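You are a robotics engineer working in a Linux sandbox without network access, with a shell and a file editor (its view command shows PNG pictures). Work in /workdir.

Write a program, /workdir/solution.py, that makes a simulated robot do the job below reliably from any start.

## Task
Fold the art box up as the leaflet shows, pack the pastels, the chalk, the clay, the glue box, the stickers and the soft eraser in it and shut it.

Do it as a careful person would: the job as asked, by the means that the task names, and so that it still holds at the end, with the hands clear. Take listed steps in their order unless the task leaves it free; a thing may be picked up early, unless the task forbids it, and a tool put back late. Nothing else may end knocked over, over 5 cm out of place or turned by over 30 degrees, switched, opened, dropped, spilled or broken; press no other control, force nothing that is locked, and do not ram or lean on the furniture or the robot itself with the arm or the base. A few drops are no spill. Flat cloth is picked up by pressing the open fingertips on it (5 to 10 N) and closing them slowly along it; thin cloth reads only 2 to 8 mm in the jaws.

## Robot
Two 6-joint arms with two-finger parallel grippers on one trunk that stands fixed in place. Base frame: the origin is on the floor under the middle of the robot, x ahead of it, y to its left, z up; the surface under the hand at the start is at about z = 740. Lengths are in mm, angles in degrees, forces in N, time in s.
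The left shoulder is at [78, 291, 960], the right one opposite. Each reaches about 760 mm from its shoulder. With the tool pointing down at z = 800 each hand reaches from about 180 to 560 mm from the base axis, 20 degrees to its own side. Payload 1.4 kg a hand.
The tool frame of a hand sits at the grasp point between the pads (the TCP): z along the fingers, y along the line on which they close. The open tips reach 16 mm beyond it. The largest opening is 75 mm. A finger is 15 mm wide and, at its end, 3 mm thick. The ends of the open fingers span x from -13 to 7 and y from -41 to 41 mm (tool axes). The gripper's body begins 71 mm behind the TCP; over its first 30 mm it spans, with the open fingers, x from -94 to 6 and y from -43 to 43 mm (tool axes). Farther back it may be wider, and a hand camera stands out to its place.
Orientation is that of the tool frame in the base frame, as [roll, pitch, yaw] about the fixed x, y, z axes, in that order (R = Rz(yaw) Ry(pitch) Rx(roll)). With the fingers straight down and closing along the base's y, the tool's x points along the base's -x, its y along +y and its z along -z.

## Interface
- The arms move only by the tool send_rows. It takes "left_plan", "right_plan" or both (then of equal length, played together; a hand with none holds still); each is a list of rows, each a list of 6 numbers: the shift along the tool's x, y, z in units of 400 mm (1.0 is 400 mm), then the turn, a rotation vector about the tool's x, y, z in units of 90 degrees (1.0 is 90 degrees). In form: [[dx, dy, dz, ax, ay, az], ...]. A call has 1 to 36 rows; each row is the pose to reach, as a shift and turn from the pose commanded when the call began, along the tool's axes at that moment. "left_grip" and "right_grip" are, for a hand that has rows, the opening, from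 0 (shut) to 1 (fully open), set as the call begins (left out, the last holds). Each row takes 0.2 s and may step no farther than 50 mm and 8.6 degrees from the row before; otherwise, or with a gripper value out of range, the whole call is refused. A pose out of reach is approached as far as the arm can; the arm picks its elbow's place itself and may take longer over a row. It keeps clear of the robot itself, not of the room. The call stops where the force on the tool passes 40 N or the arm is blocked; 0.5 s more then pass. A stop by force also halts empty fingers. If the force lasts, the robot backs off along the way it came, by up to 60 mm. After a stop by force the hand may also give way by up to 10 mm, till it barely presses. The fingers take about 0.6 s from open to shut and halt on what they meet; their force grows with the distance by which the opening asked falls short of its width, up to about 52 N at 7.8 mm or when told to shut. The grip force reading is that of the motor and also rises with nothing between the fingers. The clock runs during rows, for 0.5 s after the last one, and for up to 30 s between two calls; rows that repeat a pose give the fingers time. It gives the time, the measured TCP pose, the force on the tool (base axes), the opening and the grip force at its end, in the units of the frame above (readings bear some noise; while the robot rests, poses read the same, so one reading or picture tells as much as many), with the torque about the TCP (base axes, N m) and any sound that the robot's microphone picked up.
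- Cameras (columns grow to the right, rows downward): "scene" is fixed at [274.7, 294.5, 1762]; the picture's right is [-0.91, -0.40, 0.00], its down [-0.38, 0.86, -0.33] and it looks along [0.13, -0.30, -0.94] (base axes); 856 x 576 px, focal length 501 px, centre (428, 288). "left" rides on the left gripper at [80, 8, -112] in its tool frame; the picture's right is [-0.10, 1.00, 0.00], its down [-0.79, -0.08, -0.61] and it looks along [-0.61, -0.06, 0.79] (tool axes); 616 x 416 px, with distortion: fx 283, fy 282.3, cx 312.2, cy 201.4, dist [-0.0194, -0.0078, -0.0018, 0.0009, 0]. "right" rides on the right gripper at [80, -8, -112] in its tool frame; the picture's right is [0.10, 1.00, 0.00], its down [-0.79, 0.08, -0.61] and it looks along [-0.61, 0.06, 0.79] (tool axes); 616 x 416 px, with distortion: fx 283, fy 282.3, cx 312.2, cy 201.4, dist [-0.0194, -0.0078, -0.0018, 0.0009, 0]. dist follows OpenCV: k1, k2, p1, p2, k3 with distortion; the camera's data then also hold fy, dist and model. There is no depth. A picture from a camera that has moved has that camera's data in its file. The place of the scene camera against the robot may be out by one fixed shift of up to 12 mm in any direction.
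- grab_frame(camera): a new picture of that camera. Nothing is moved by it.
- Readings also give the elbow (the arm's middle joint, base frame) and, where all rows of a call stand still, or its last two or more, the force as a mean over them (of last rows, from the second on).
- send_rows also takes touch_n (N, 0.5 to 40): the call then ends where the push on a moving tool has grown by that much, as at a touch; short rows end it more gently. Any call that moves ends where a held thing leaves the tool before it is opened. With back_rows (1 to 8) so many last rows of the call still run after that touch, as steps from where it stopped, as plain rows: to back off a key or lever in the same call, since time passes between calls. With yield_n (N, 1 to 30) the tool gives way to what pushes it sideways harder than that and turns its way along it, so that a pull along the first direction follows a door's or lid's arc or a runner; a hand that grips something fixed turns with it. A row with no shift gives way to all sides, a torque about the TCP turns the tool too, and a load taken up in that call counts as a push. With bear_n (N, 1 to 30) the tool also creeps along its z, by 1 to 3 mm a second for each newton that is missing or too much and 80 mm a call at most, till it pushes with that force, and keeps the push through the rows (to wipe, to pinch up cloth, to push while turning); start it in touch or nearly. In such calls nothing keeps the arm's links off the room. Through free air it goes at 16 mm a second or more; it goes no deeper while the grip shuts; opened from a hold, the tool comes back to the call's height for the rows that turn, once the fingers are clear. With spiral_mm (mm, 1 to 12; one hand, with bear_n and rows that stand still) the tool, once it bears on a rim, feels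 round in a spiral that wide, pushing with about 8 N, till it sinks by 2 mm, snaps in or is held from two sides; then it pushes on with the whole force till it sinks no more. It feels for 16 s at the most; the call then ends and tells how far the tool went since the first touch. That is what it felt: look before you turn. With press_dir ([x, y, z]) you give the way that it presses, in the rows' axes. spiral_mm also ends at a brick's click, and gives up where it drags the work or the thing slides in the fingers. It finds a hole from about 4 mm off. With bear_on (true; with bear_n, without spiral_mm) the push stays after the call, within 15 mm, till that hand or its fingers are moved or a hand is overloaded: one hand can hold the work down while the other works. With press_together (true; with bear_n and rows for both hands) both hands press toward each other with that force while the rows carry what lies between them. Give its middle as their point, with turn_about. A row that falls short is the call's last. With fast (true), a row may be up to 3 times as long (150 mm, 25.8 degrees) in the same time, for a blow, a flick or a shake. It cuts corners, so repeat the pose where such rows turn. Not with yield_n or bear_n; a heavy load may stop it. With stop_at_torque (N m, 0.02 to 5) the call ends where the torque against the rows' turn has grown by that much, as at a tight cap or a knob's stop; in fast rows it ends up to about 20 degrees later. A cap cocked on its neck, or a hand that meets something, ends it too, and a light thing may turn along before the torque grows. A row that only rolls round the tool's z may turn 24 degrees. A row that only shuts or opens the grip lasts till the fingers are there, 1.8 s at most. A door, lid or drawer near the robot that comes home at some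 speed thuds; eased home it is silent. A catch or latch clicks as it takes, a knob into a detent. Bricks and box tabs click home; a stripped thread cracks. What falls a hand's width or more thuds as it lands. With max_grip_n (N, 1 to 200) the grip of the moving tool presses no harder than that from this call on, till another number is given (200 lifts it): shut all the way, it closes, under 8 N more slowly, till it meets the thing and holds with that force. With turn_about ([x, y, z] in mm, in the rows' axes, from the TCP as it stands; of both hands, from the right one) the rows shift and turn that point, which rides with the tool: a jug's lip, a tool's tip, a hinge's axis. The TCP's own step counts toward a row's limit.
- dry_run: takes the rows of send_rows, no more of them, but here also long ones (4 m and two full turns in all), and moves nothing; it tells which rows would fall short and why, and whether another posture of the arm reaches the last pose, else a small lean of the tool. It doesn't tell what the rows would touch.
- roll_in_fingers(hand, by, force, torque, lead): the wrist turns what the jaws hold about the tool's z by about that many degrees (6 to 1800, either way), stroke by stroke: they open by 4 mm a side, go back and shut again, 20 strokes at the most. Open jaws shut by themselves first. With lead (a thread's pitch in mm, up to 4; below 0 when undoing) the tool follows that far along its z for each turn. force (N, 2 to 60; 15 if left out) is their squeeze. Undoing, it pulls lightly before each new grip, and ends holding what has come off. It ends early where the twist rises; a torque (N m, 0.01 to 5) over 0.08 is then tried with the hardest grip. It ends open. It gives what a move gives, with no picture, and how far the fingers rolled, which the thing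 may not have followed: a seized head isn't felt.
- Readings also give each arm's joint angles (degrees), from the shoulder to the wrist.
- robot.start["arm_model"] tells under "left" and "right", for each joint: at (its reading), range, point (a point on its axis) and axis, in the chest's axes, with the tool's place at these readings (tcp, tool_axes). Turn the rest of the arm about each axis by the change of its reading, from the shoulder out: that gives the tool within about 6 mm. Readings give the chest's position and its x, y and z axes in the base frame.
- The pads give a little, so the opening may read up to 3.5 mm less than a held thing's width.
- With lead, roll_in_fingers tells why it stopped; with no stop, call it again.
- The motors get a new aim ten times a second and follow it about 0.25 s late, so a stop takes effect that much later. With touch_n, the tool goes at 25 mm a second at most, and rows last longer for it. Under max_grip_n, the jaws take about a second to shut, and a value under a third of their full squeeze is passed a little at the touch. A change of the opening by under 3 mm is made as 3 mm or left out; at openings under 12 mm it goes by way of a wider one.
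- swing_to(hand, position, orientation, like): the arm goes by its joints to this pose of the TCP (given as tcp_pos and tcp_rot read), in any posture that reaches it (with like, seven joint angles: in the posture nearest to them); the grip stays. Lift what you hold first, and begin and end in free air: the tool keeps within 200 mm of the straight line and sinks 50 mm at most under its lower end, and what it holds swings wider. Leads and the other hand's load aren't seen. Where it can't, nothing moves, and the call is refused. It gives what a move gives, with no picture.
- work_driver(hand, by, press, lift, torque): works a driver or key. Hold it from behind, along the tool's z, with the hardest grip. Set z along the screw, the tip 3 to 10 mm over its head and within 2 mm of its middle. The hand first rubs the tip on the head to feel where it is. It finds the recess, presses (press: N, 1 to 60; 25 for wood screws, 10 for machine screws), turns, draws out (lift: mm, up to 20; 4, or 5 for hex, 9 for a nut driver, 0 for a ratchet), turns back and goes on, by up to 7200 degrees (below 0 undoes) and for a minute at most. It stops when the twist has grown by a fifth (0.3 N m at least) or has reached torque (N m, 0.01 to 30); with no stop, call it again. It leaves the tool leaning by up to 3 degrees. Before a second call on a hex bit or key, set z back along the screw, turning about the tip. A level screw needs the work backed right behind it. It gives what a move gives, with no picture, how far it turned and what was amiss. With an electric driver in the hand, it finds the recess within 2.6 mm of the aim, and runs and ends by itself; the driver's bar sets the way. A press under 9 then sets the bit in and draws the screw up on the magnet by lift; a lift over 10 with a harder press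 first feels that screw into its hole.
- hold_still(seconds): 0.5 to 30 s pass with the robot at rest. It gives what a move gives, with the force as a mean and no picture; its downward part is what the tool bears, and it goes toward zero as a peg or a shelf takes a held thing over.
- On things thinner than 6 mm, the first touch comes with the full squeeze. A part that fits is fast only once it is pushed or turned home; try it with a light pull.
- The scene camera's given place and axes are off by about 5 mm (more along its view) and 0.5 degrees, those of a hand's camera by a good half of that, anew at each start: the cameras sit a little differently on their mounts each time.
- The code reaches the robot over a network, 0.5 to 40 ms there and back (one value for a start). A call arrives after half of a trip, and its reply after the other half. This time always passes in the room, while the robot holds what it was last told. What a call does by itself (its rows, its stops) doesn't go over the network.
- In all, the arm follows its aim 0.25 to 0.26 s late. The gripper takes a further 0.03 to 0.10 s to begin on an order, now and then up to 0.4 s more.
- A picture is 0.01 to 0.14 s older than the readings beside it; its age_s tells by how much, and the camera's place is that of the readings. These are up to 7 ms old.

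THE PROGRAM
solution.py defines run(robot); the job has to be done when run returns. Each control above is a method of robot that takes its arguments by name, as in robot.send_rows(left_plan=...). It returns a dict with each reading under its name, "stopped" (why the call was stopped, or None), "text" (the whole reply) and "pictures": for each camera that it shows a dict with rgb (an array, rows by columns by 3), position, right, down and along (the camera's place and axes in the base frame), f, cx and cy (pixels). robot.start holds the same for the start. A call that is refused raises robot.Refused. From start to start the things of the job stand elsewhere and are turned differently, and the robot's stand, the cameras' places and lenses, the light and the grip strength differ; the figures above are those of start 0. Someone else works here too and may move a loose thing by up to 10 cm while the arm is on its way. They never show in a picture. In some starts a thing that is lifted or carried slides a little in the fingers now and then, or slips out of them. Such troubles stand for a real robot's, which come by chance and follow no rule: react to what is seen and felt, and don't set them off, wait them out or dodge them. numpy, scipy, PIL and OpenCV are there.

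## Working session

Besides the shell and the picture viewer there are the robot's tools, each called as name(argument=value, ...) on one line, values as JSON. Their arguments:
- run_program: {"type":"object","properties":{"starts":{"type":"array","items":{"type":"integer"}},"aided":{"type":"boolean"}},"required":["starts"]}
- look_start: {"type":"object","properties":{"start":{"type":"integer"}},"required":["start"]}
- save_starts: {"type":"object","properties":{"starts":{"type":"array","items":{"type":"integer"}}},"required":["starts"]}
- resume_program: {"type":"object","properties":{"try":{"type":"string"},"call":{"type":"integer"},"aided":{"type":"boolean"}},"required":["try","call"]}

Start 0 reads:
time_s: 0.0
left_tcp_pos: [297.4, 154.2, 997.3]
left_tcp_rot: [179.6, 0.0, 179.9]
left_wrist_force: [-0.8, -1.4, -0.6]
left_wrist_torque: [0.01, -0.01, -0.03]
left_grip_width: 74.9
left_grasp_force: 0.0
left_joint angles: [27.6, 10.0, 0.0, 89.7, 80.5, 90.3, 27.5]
left_elbow: [118.9, 269.1, 1220.0]
right_tcp_pos: [350.1, -182.1, 950.5]
right_tcp_rot: [179.7, -0.1, -180.0]
right_wrist_force: [-0.7, -0.3, 0.0]
right_wrist_torque: [0.01, -0.04, -0.03]
right_grip_width: 74.9
right_grasp_force: 0.1
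right_joint angles: [19.3, 18.3, 0.0, 90.0, 71.7, 89.7, 19.3]
right_elbow: [157.1, -266.2, 1210.9]
chest position: [-0.0, -0.0, 959.9]
chest axes: [[1.0, -0.0004, 0.0], [0.0004, 1.0, 0.0], [0.0, 0.0, 1.0]]
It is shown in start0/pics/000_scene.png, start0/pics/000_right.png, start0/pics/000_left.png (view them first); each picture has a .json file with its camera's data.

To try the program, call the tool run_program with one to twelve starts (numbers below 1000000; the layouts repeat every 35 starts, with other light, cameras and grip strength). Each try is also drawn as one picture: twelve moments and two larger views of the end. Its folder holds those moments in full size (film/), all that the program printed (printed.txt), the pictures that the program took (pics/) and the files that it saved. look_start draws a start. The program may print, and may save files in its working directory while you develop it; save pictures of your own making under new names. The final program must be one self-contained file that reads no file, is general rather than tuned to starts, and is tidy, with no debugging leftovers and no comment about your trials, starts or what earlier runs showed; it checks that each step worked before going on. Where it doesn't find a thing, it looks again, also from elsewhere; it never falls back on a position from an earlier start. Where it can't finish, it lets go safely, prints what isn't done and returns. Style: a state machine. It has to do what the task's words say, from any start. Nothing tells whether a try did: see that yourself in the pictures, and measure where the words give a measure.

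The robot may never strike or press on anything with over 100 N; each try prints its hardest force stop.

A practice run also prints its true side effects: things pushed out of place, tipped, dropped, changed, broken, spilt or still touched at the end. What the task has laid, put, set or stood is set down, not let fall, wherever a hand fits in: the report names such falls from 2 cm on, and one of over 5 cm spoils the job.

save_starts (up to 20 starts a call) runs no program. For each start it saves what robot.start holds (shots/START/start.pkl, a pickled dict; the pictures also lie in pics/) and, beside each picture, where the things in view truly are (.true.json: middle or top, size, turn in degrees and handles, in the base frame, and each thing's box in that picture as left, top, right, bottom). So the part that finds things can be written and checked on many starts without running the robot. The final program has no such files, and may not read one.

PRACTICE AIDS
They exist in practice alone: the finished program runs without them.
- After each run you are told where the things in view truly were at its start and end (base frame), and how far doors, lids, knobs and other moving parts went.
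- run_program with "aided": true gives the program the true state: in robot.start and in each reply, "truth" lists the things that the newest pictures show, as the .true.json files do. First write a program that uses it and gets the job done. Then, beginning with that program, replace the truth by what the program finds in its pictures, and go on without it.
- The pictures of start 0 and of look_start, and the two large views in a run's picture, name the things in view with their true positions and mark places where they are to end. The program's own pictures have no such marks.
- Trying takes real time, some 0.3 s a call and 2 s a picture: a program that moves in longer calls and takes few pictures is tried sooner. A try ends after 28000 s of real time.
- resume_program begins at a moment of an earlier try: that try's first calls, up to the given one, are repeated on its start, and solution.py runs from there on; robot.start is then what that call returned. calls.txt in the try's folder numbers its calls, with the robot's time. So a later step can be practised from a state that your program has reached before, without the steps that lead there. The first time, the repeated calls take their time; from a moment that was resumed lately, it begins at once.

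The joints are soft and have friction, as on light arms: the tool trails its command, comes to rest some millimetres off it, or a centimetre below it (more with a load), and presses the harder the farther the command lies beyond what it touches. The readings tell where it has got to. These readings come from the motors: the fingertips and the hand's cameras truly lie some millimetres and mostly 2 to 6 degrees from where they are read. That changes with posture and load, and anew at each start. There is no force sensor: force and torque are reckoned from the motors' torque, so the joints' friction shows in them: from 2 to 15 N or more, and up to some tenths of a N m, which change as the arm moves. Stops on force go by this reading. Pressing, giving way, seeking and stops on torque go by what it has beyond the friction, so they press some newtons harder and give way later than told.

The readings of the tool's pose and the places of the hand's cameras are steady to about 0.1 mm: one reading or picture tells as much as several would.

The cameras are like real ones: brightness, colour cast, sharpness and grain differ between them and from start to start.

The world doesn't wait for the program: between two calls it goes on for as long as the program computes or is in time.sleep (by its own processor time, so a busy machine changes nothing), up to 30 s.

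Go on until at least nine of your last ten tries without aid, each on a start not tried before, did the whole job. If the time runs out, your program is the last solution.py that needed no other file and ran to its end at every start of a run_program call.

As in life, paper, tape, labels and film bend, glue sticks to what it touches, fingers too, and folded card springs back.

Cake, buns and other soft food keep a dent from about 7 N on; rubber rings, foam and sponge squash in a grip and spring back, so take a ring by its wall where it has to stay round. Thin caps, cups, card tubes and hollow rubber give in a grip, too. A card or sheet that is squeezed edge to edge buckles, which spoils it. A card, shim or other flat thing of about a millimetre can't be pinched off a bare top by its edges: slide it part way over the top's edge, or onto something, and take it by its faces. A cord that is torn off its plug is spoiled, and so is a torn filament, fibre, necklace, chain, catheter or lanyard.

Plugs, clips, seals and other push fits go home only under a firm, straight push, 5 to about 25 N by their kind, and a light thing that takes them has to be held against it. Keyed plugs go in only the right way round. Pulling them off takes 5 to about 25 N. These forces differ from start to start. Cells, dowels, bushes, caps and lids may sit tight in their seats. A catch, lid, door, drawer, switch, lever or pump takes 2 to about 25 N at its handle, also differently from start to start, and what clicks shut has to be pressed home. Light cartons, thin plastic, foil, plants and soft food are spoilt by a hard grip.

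```bash
cd /workdir; ls -laR . | head -50; cat start0/pics/*.json; nproc; free -g; python3 -V
```

```text
.:
total 16
drwxr-xr-x  4 agent agent 4096 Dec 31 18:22 .
drwxr-xr-x 22 root  root  4096 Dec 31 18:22 ..
drwxr-xr-x  2 agent agent 4096 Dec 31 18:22 pics
drwxr-xr-x  3 agent agent 4096 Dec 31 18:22 start0

./pics:
total 8
drwxr-xr-x 2 agent agent 4096 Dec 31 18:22 .
drwxr-xr-x 4 agent agent 4096 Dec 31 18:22 ..

./start0:
total 12
drwxr-xr-x 3 agent agent 4096 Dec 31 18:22 .
drwxr-xr-x 4 agent agent 4096 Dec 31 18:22 ..
drwxr-xr-x 2 agent agent 4096 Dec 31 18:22 pics

./start0/pics:
total 1412
drwxr-xr-x 2 agent agent   4096 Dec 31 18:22 .
drwxr-xr-x 3 agent agent   4096 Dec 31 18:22 ..
-rw-r--r-- 1 agent agent    276 Jan  1  1970 000_left.json
-rw-r--r-- 1 agent agent 348338 Jan  1  1970 000_left.png
-rw-r--r-- 1 agent agent    275 Jan  1  1970 000_right.json
-rw-r--r-- 1 agent agent 373172 Jan  1  1970 000_right.png
-rw-r--r-- 1 agent agent    196 Jan  1  1970 000_scene.json
-rw-r--r-- 1 agent agent 695770 Jan  1  1970 000_scene.png
{"position": [216.8, 161.9, 1108.9], "right": [0.0982, 0.9952, 0.0054], "down": [0.788, -0.0811, 0.6104], "along": [0.6078, -0.0557, -0.7921], "f": 283.0, "cx": 312.2, "cy": 201.4, "fy": 282.3, "dist": [-0.0194, -0.0078, -0.0018, 0.0009, 0], "model": "radial", "age_s": 0.041}{"position": [270.7, -190.1, 1062.4], "right": [-0.0975, 0.9952, 0.0046], "down": [0.7889, 0.0746, 0.61], "along": [0.6067, 0.0632, -0.7924], "f": 283.0, "cx": 312.2, "cy": 201.4, "fy": 282.3, "dist": [-0.0194, -0.0078, -0.0018, 0.0009, 0], "model": "radial", "age_s": 0.051}{"position": [274.7, 294.5, 1762.0], "right": [-0.9148, -0.4038, 0.0], "down": [-0.3807, 0.8625, -0.3334], "along": [0.1346, -0.305, -0.9428], "f": 501.1, "cx": 428.0, "cy": 288.0, "age_s": 0.121}2
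               total        used        free      shared  buff/cache   available
Mem:               3           0           3           0           0           3
Swap:              0           0           0
Python 3.13.15
```

View /workdir/start0/pics/000_scene.png

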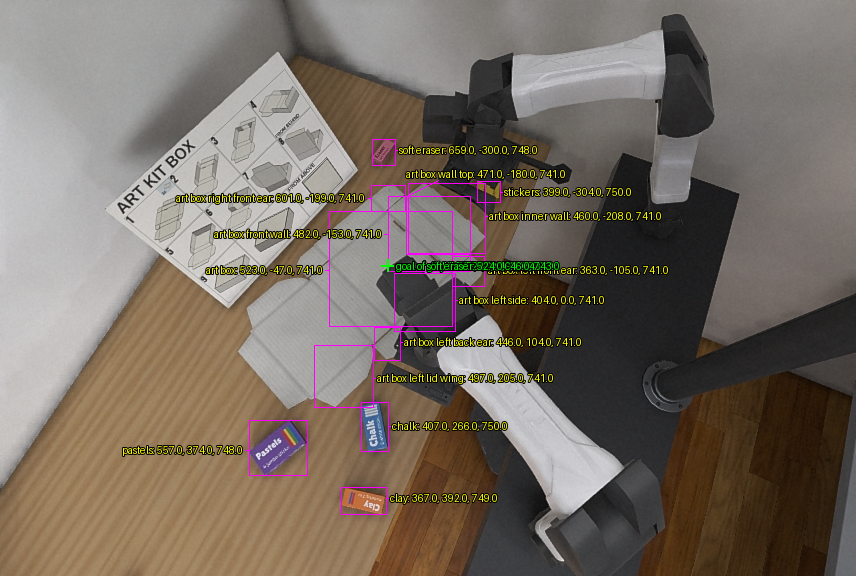

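View /workdir/start0/pics/000_right.png

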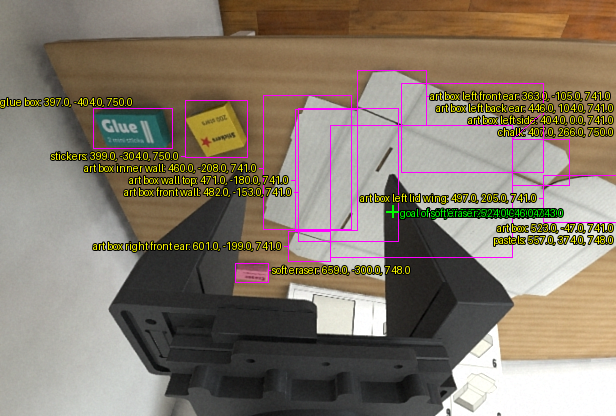

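View /workdir/start0/pics/000_left.png

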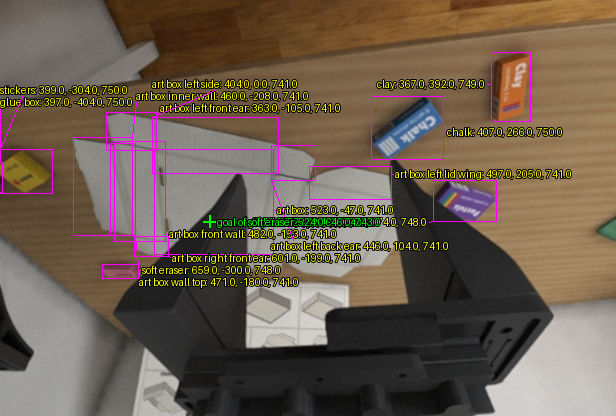

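save_starts(starts=[0,1,2,3,4,5,6,7,8,9,10,11,12,13,14,15,16,17,18,19])

```text
shots/0: start.pkl, pics/000_scene.true.json, pics/000_right.true.json, pics/000_left.true.json
shots/1: start.pkl, pics/000_scene.true.json, pics/000_right.true.json, pics/000_left.true.json
shots/2: start.pkl, pics/000_scene.true.json, pics/000_right.true.json, pics/000_left.true.json
shots/3: start.pkl, pics/000_scene.true.json, pics/000_right.true.json, pics/000_left.true.json
shots/4: start.pkl, pics/000_scene.true.json, pics/000_right.true.json, pics/000_left.true.json
shots/5: start.pkl, pics/000_scene.true.json, pics/000_right.true.json, pics/000_left.true.json
shots/6: start.pkl, pics/000_scene.true.json, pics/000_right.true.json, pics/000_left.true.json
shots/7: start.pkl, pics/000_scene.true.json, pics/000_right.true.json, pics/000_left.true.json
shots/8: start.pkl, pics/000_scene.true.json, pics/000_right.true.json, pics/000_left.true.json
shots/9: start.pkl, pics/000_scene.true.json, pics/000_right.true.json, pics/000_left.true.json
shots/10: start.pkl, pics/000_scene.true.json, pics/000_right.true.json, pics/000_left.true.json
shots/11: start.pkl, pics/000_scene.true.json, pics/000_right.true.json, pics/000_left.true.json
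shots/12: start.pkl, pics/000_scene.true.json, pics/000_right.true.json, pics/000_left.true.json
shots/13: start.pkl, pics/000_scene.true.json, pics/000_right.true.json, pics/000_left.true.json
shots/14: start.pkl, pics/000_scene.true.json, pics/000_right.true.json, pics/000_left.true.json
shots/15: start.pkl, pics/000_scene.true.json, pics/000_right.true.json, pics/000_left.true.json
shots/16: start.pkl, pics/000_scene.true.json, pics/000_right.true.json, pics/000_left.true.json
shots/17: start.pkl, pics/000_scene.true.json, pics/000_right.true.json, pics/000_left.true.json
shots/18: start.pkl, pics/000_scene.true.json, pics/000_right.true.json, pics/000_left.true.json
shots/19: start.pkl, pics/000_scene.true.json, pics/000_right.true.json, pics/000_left.true.json
```

```bash
cd /workdir; ls -R shots/0; cat shots/0/pics/000_scene.true.json; echo; python3 -c "
import pickle
d=pickle.load(open('shots/0/start.pkl','rb'))
for k,v in d.items():
    if k=='pictures':
        for c,p in v.items(): print(c,{a:(b if a!='rgb' else b.shape) for a,b in p.items()})
    else: print(k,':',v)
"; pip list 2>/dev/null
```

```text
shots/0:
pics
start.pkl

shots/0/pics:
000_left.json
000_left.png
000_left.true.json
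000_right.json
000_right.png
000_right.true.json
000_scene.json
000_scene.png
000_scene.true.json
{"time_s": 0.0, "things": [{"name": "art box", "centre": [523.0, -47.0, 741.0], "size": [203.0, 173.0, 3.0], "yaw": -22.0, "tilt": 0, "foot_top_z": [740.0, 743.0], "box": [329, 211, 452, 326]}, {"name": "pastels", "centre": [557.0, 374.0, 748.0], "size": [92.0, 54.0, 17.0], "yaw": -116.0, "tilt": 0, "foot_top_z": [740.0, 757.0], "box": [249, 420, 307, 475]}, {"name": "art box inside", "top": [524.0, -46.0, 743.0], "size": [176.0, 136.0], "yaw": -22.0}, {"name": "chalk", "centre": [407.0, 266.0, 750.0], "size": [85.0, 36.0, 21.0], "yaw": -54.0, "tilt": 0, "foot_top_z": [740.0, 761.0], "box": [361, 402, 388, 451]}, {"name": "clay", "centre": [367.0, 392.0, 749.0], "size": [75.0, 30.0, 18.0], "yaw": 12.0, "tilt": 0, "foot_top_z": [740.0, 758.0], "box": [341, 487, 386, 514]}, {"name": "glue box", "centre": [397.0, -404.0, 750.0], "size": [72.0, 40.0, 20.0], "yaw": 89.0, "tilt": 0, "foot_top_z": [740.0, 760.0]}, {"name": "stickers", "centre": [399.0, -304.0, 750.0], "size": [50.0, 50.0, 20.0], "yaw": -73.0, "tilt": 0, "foot_top_z": [740.0, 760.0], "box": [477, 181, 500, 202]}, {"name": "soft eraser", "centre": [659.0, -300.0, 748.0], "size": [60.0, 26.0, 16.0], "yaw": -97.0, "tilt": 0, "foot_top_z": [740.0, 756.0], "box": [372, 139, 395, 165]}, {"name": "art box left front ear", "centre": [363.0, -105.0, 741.0], "handles": [[364.0, -130.0, 741.0]], "moves": "turns", "axis": [-0.93, 0.37, 0.0], "pivot": [373.0, -77.0, 741.0], "now": -0.0, "shut_open": [90.0, 0.0], "box": [452, 256, 484, 286]}, {"name": "art box inner wall", "centre": [460.0, -208.0, 741.0], "handles": [[453.0, -225.0, 741.0]], "moves": "turns", "axis": [-0.93, 0.37, 0.0], "pivot": [469.0, -183.0, 741.0], "now": -0.0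, "shut_open": [90.0, 0.0], "box": [408, 183, 485, 253]}, {"name": "art box wall top", "centre": [471.0, -180.0, 741.0], "moves": "turns", "axis": [-0.93, 0.37, 0.0], "pivot": [472.0, -177.0, 741.0], "now": -0.0, "shut_open": [90.0, 0.0], "box": [406, 196, 470, 254]}, {"name": "art box front wall", "centre": [482.0, -153.0, 741.0], "moves": "turns", "axis": [-0.93, 0.37, 0.0], "pivot": [491.0, -128.0, 741.0], "now": -0.0, "shut_open": [90.0, 0.0], "box": [388, 196, 470, 271]}, {"name": "art box left side", "centre": [404.0, 0.0, 741.0], "moves": "turns", "axis": [0.37, 0.93, 0.0], "pivot": [429.0, -10.0, 741.0], "now": 0.0, "shut_open": [90.0, 0.0], "box": [394, 273, 455, 331]}, {"name": "art box left back ear", "centre": [446.0, 104.0, 741.0], "handles": [[464.0, 122.0, 741.0]], "moves": "turns", "axis": [0.93, -0.37, 0.0], "pivot": [434.0, 77.0, 741.0], "now": 0.0, "shut_open": [90.0, 0.0], "box": [374, 327, 400, 360]}, {"name": "art box right front ear", "centre": [601.0, -199.0, 741.0], "handles": [[588.0, -219.0, 741.0]], "moves": "turns", "axis": [-0.93, 0.37, 0.0], "pivot": [612.0, -172.0, 741.0], "now": -0.0, "shut_open": [90.0, 0.0], "box": [371, 185, 405, 211]}, {"name": "art box left lid wing", "centre": [497.0, 205.0, 741.0], "handles": [[486.0, 222.0, 741.0]], "moves": "turns", "axis": [0.37, 0.93, 0.0], "pivot": [515.0, 194.0, 741.0], "now": 0.0, "shut_open": [90.0, 0.0], "box": [314, 345, 373, 407]}]}
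stopped : None
text : time_s: 0.0
left_tcp_pos: [297.4, 154.2, 997.3]
left_tcp_rot: [179.6, 0.0, 179.9]
left_wrist_force: [-0.8, -1.4, -0.6]
left_wrist_torque: [0.01, -0.01, -0.03]
left_grip_width: 74.9
left_grasp_force: 0.0
left_joint angles: [27.6, 10.0, 0.0, 89.7, 80.5, 90.3, 27.5]
left_elbow: [118.9, 269.1, 1220.0]
right_tcp_pos: [350.1, -182.1, 950.5]
right_tcp_rot: [179.7, -0.1, -180.0]
right_wrist_force: [-0.7, -0.3, 0.0]
right_wrist_torque: [0.01, -0.04, -0.03]
right_grip_width: 74.9
right_grasp_force: 0.1
right_joint angles: [19.3, 18.3, 0.0, 90.0, 71.7, 89.7, 19.3]
right_elbow: [157.1, -266.2, 1210.9]
chest position: [-0.0, -0.0, 959.9]
chest axes: [[1.0, -0.0004, 0.0], [0.0004, 1.0, 0.0], [0.0, 0.0, 1.0]]
time_s : 0.0
left_tcp_pos : [297.4, 154.2, 997.3]
left_tcp_rot : [179.6, 0.0, 179.9]
left_wrist_force : [-0.8, -1.4, -0.6]
left_wrist_torque : [0.01, -0.01, -0.03]
left_grip_width : 74.9
left_grasp_force : 0.0
left_joint angles : [27.6, 10.0, 0.0, 89.7, 80.5, 90.3, 27.5]
left_elbow : [118.9, 269.1, 1220.0]
right_tcp_pos : [350.1, -182.1, 950.5]
right_tcp_rot : [179.7, -0.1, -180.0]
right_wrist_force : [-0.7, -0.3, 0.0]
right_wrist_torque : [0.01, -0.04, -0.03]
right_grip_width : 74.9
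right_grasp_force : 0.1
right_joint angles : [19.3, 18.3, 0.0, 90.0, 71.7, 89.7, 19.3]
right_elbow : [157.1, -266.2, 1210.9]
chest position : [-0.0, -0.0, 959.9]
chest axes : [[1.0, -0.0004, 0.0], [0.0004, 1.0, 0.0], [0.0, 0.0, 1.0]]
scene {'position': array([ 274.7,  294.5, 1762. ]), 'right': array([-0.9148, -0.4038,  0.    ]), 'down': array([-0.3807,  0.8625, -0.3334]), 'along': array([ 0.1346, -0.305 , -0.9428]), 'f': 501.1, 'cx': 428.0, 'cy': 288.0, 'age_s': 0.121, 'rgb': (576, 856, 3)}
right {'position': array([ 270.7, -190.1, 1062.4]), 'right': array([-0.0975,  0.9952,  0.0046]), 'down': array([0.7889, 0.0746, 0.61  ]), 'along': array([ 0.6067,  0.0632, -0.7924]), 'f': 283.0, 'cx': 312.2, 'cy': 201.4, 'fy': 282.3, 'dist': array([-0.0194, -0.0078, -0.0018,  0.0009,  0.    ]), 'model': 'radial', 'age_s': 0.051, 'rgb': (416, 616, 3)}
left {'position': array([ 216.8,  161.9, 1108.9]), 'right': array([0.0982, 0.9952, 0.0054]), 'down': array([ 0.788 , -0.0811,  0.6104]), 'along': array([ 0.6078, -0.0557, -0.7921]), 'f': 283.0, 'cx': 312.2, 'cy': 201.4, 'fy': 282.3, 'dist': array([-0.0194, -0.0078, -0.0018,  0.0009,  0.    ]), 'model': 'radial', 'age_s': 0.041, 'rgb': (416, 616, 3)}
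arm_model : {'left': {'at': [27.58, 10.04, 0.0, 89.67, 80.48, 90.32, 27.53], 'range': [[-148.0, 173.0], [-88.0, 118.0], [0.0, 0.0], [2.0, 175.0], [-88.0, 88.0], [2.0, 178.0], [-118.0, 118.0]], 'point': [[60.0, 300.0, -40.9], [77.7, 290.7, 0.0], [77.7, 290.7, 0.0], [118.5, 269.4, 260.0], [341.5, 152.9, 277.8], [376.3, 134.8, 203.7], [341.3, 153.3, 168.5]], 'axis': [[0.0, 0.0, -1.0], [0.463, 0.8864, 0.0], [0.0, 0.0, 0.0], [0.463, 0.8864, 0.0], [0.463, 0.8864, 0.0], [0.8864, -0.463, -0.0034], [0.0004, -0.0065, 1.0]], 'slides': [False, False, False, False, False, False, False], 'tcp': [297.2, 154.2, 37.5], 'tool_axes': [[-1.0, 0.0008, 0.0004], [0.0008, 1.0, 0.0065], [-0.0004, 0.0065, -1.0]]}, 'right': {'at': [19.27, 18.29, 0.0, 89.99, 71.73, 89.69, 19.28], 'range': [[-148.0, 173.0], [-88.0, 118.0], [0.0, 0.0], [2.0, 175.0], [-88.0, 88.0], [2.0, 178.0], [-118.0, 118.0]], 'point': [[60.0, -300.0, -40.9], [78.9, -293.4, 0.0], [78.9, -293.4, 0.0], [157.1, -266.0, 250.7], [394.4, -183.0, 230.8], [431.7, -170.0, 156.8], [394.4, -182.9, 121.5]], 'axis': [[0.0, 0.0, 1.0], [-0.3301, 0.9439, 0.0], [0.0, 0.0, 0.0], [-0.3301, 0.9439, 0.0], [-0.3301, 0.9439, 0.0], [-0.9439, -0.3301, 0.0001], [-0.0019, 0.0051, -1.0]], 'slides': [False, False, False, False, False, False, False], 'tcp': [350.1, -182.2, -9.4], 'tool_axes': [[-1.0, 0.0001, 0.0019], [0.0001, 1.0, 0.0051], [-0.0019, 0.0051, -1.0]]}}
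```

save_starts(starts=[20,21,22,23,24,25,26,27,28,29,30,31,32,33,34])

```text
shots/20: start.pkl, pics/000_scene.true.json, pics/000_right.true.json, pics/000_left.true.json
shots/21: start.pkl, pics/000_scene.true.json, pics/000_right.true.json, pics/000_left.true.json
shots/22: start.pkl, pics/000_scene.true.json, pics/000_right.true.json, pics/000_left.true.json
shots/23: start.pkl, pics/000_scene.true.json, pics/000_right.true.json, pics/000_left.true.json
shots/24: start.pkl, pics/000_scene.true.json, pics/000_right.true.json, pics/000_left.true.json
shots/25: start.pkl, pics/000_scene.true.json, pics/000_right.true.json, pics/000_left.true.json
shots/26: start.pkl, pics/000_scene.true.json, pics/000_right.true.json, pics/000_left.true.json
shots/27: start.pkl, pics/000_scene.true.json, pics/000_right.true.json, pics/000_left.true.json
shots/28: start.pkl, pics/000_scene.true.json, pics/000_right.true.json, pics/000_left.true.json
shots/29: start.pkl, pics/000_scene.true.json, pics/000_right.true.json, pics/000_left.true.json
shots/30: start.pkl, pics/000_scene.true.json, pics/000_right.true.json, pics/000_left.true.json
shots/31: start.pkl, pics/000_scene.true.json, pics/000_right.true.json, pics/000_left.true.json
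shots/32: start.pkl, pics/000_scene.true.json, pics/000_right.true.json, pics/000_left.true.json
shots/33: start.pkl, pics/000_scene.true.json, pics/000_right.true.json, pics/000_left.true.json
shots/34: start.pkl, pics/000_scene.true.json, pics/000_right.true.json, pics/000_left.true.json
```

```bash
cd /workdir; python3 -c "
import cv2, numpy as np
for g in range(0,36,12):
    ims=[]
    for s in range(g,g+12):
        im=cv2.imread(f'shots/{min(s,34)}/pics/000_scene.png'); im=cv2.resize(im,(642,432),interpolation=cv2.INTER_AREA)
        cv2.putText(im,str(s),(5,30),0,1,(0,0,255),2); ims.append(im)
    cv2.imwrite(f'/tmp/m{g}.png',np.vstack([np.hstack(ims[i:i+3]) for i in range(0,12,3)]))
im=cv2.imread('shots/0/pics/000_scene.png')
cv2.imwrite('/tmp/a.png',cv2.resize(im[40:430,90:520],None,fx=3.5,fy=3.5,interpolation=cv2.INTER_CUBIC))
"
```

```text
(no output)
```

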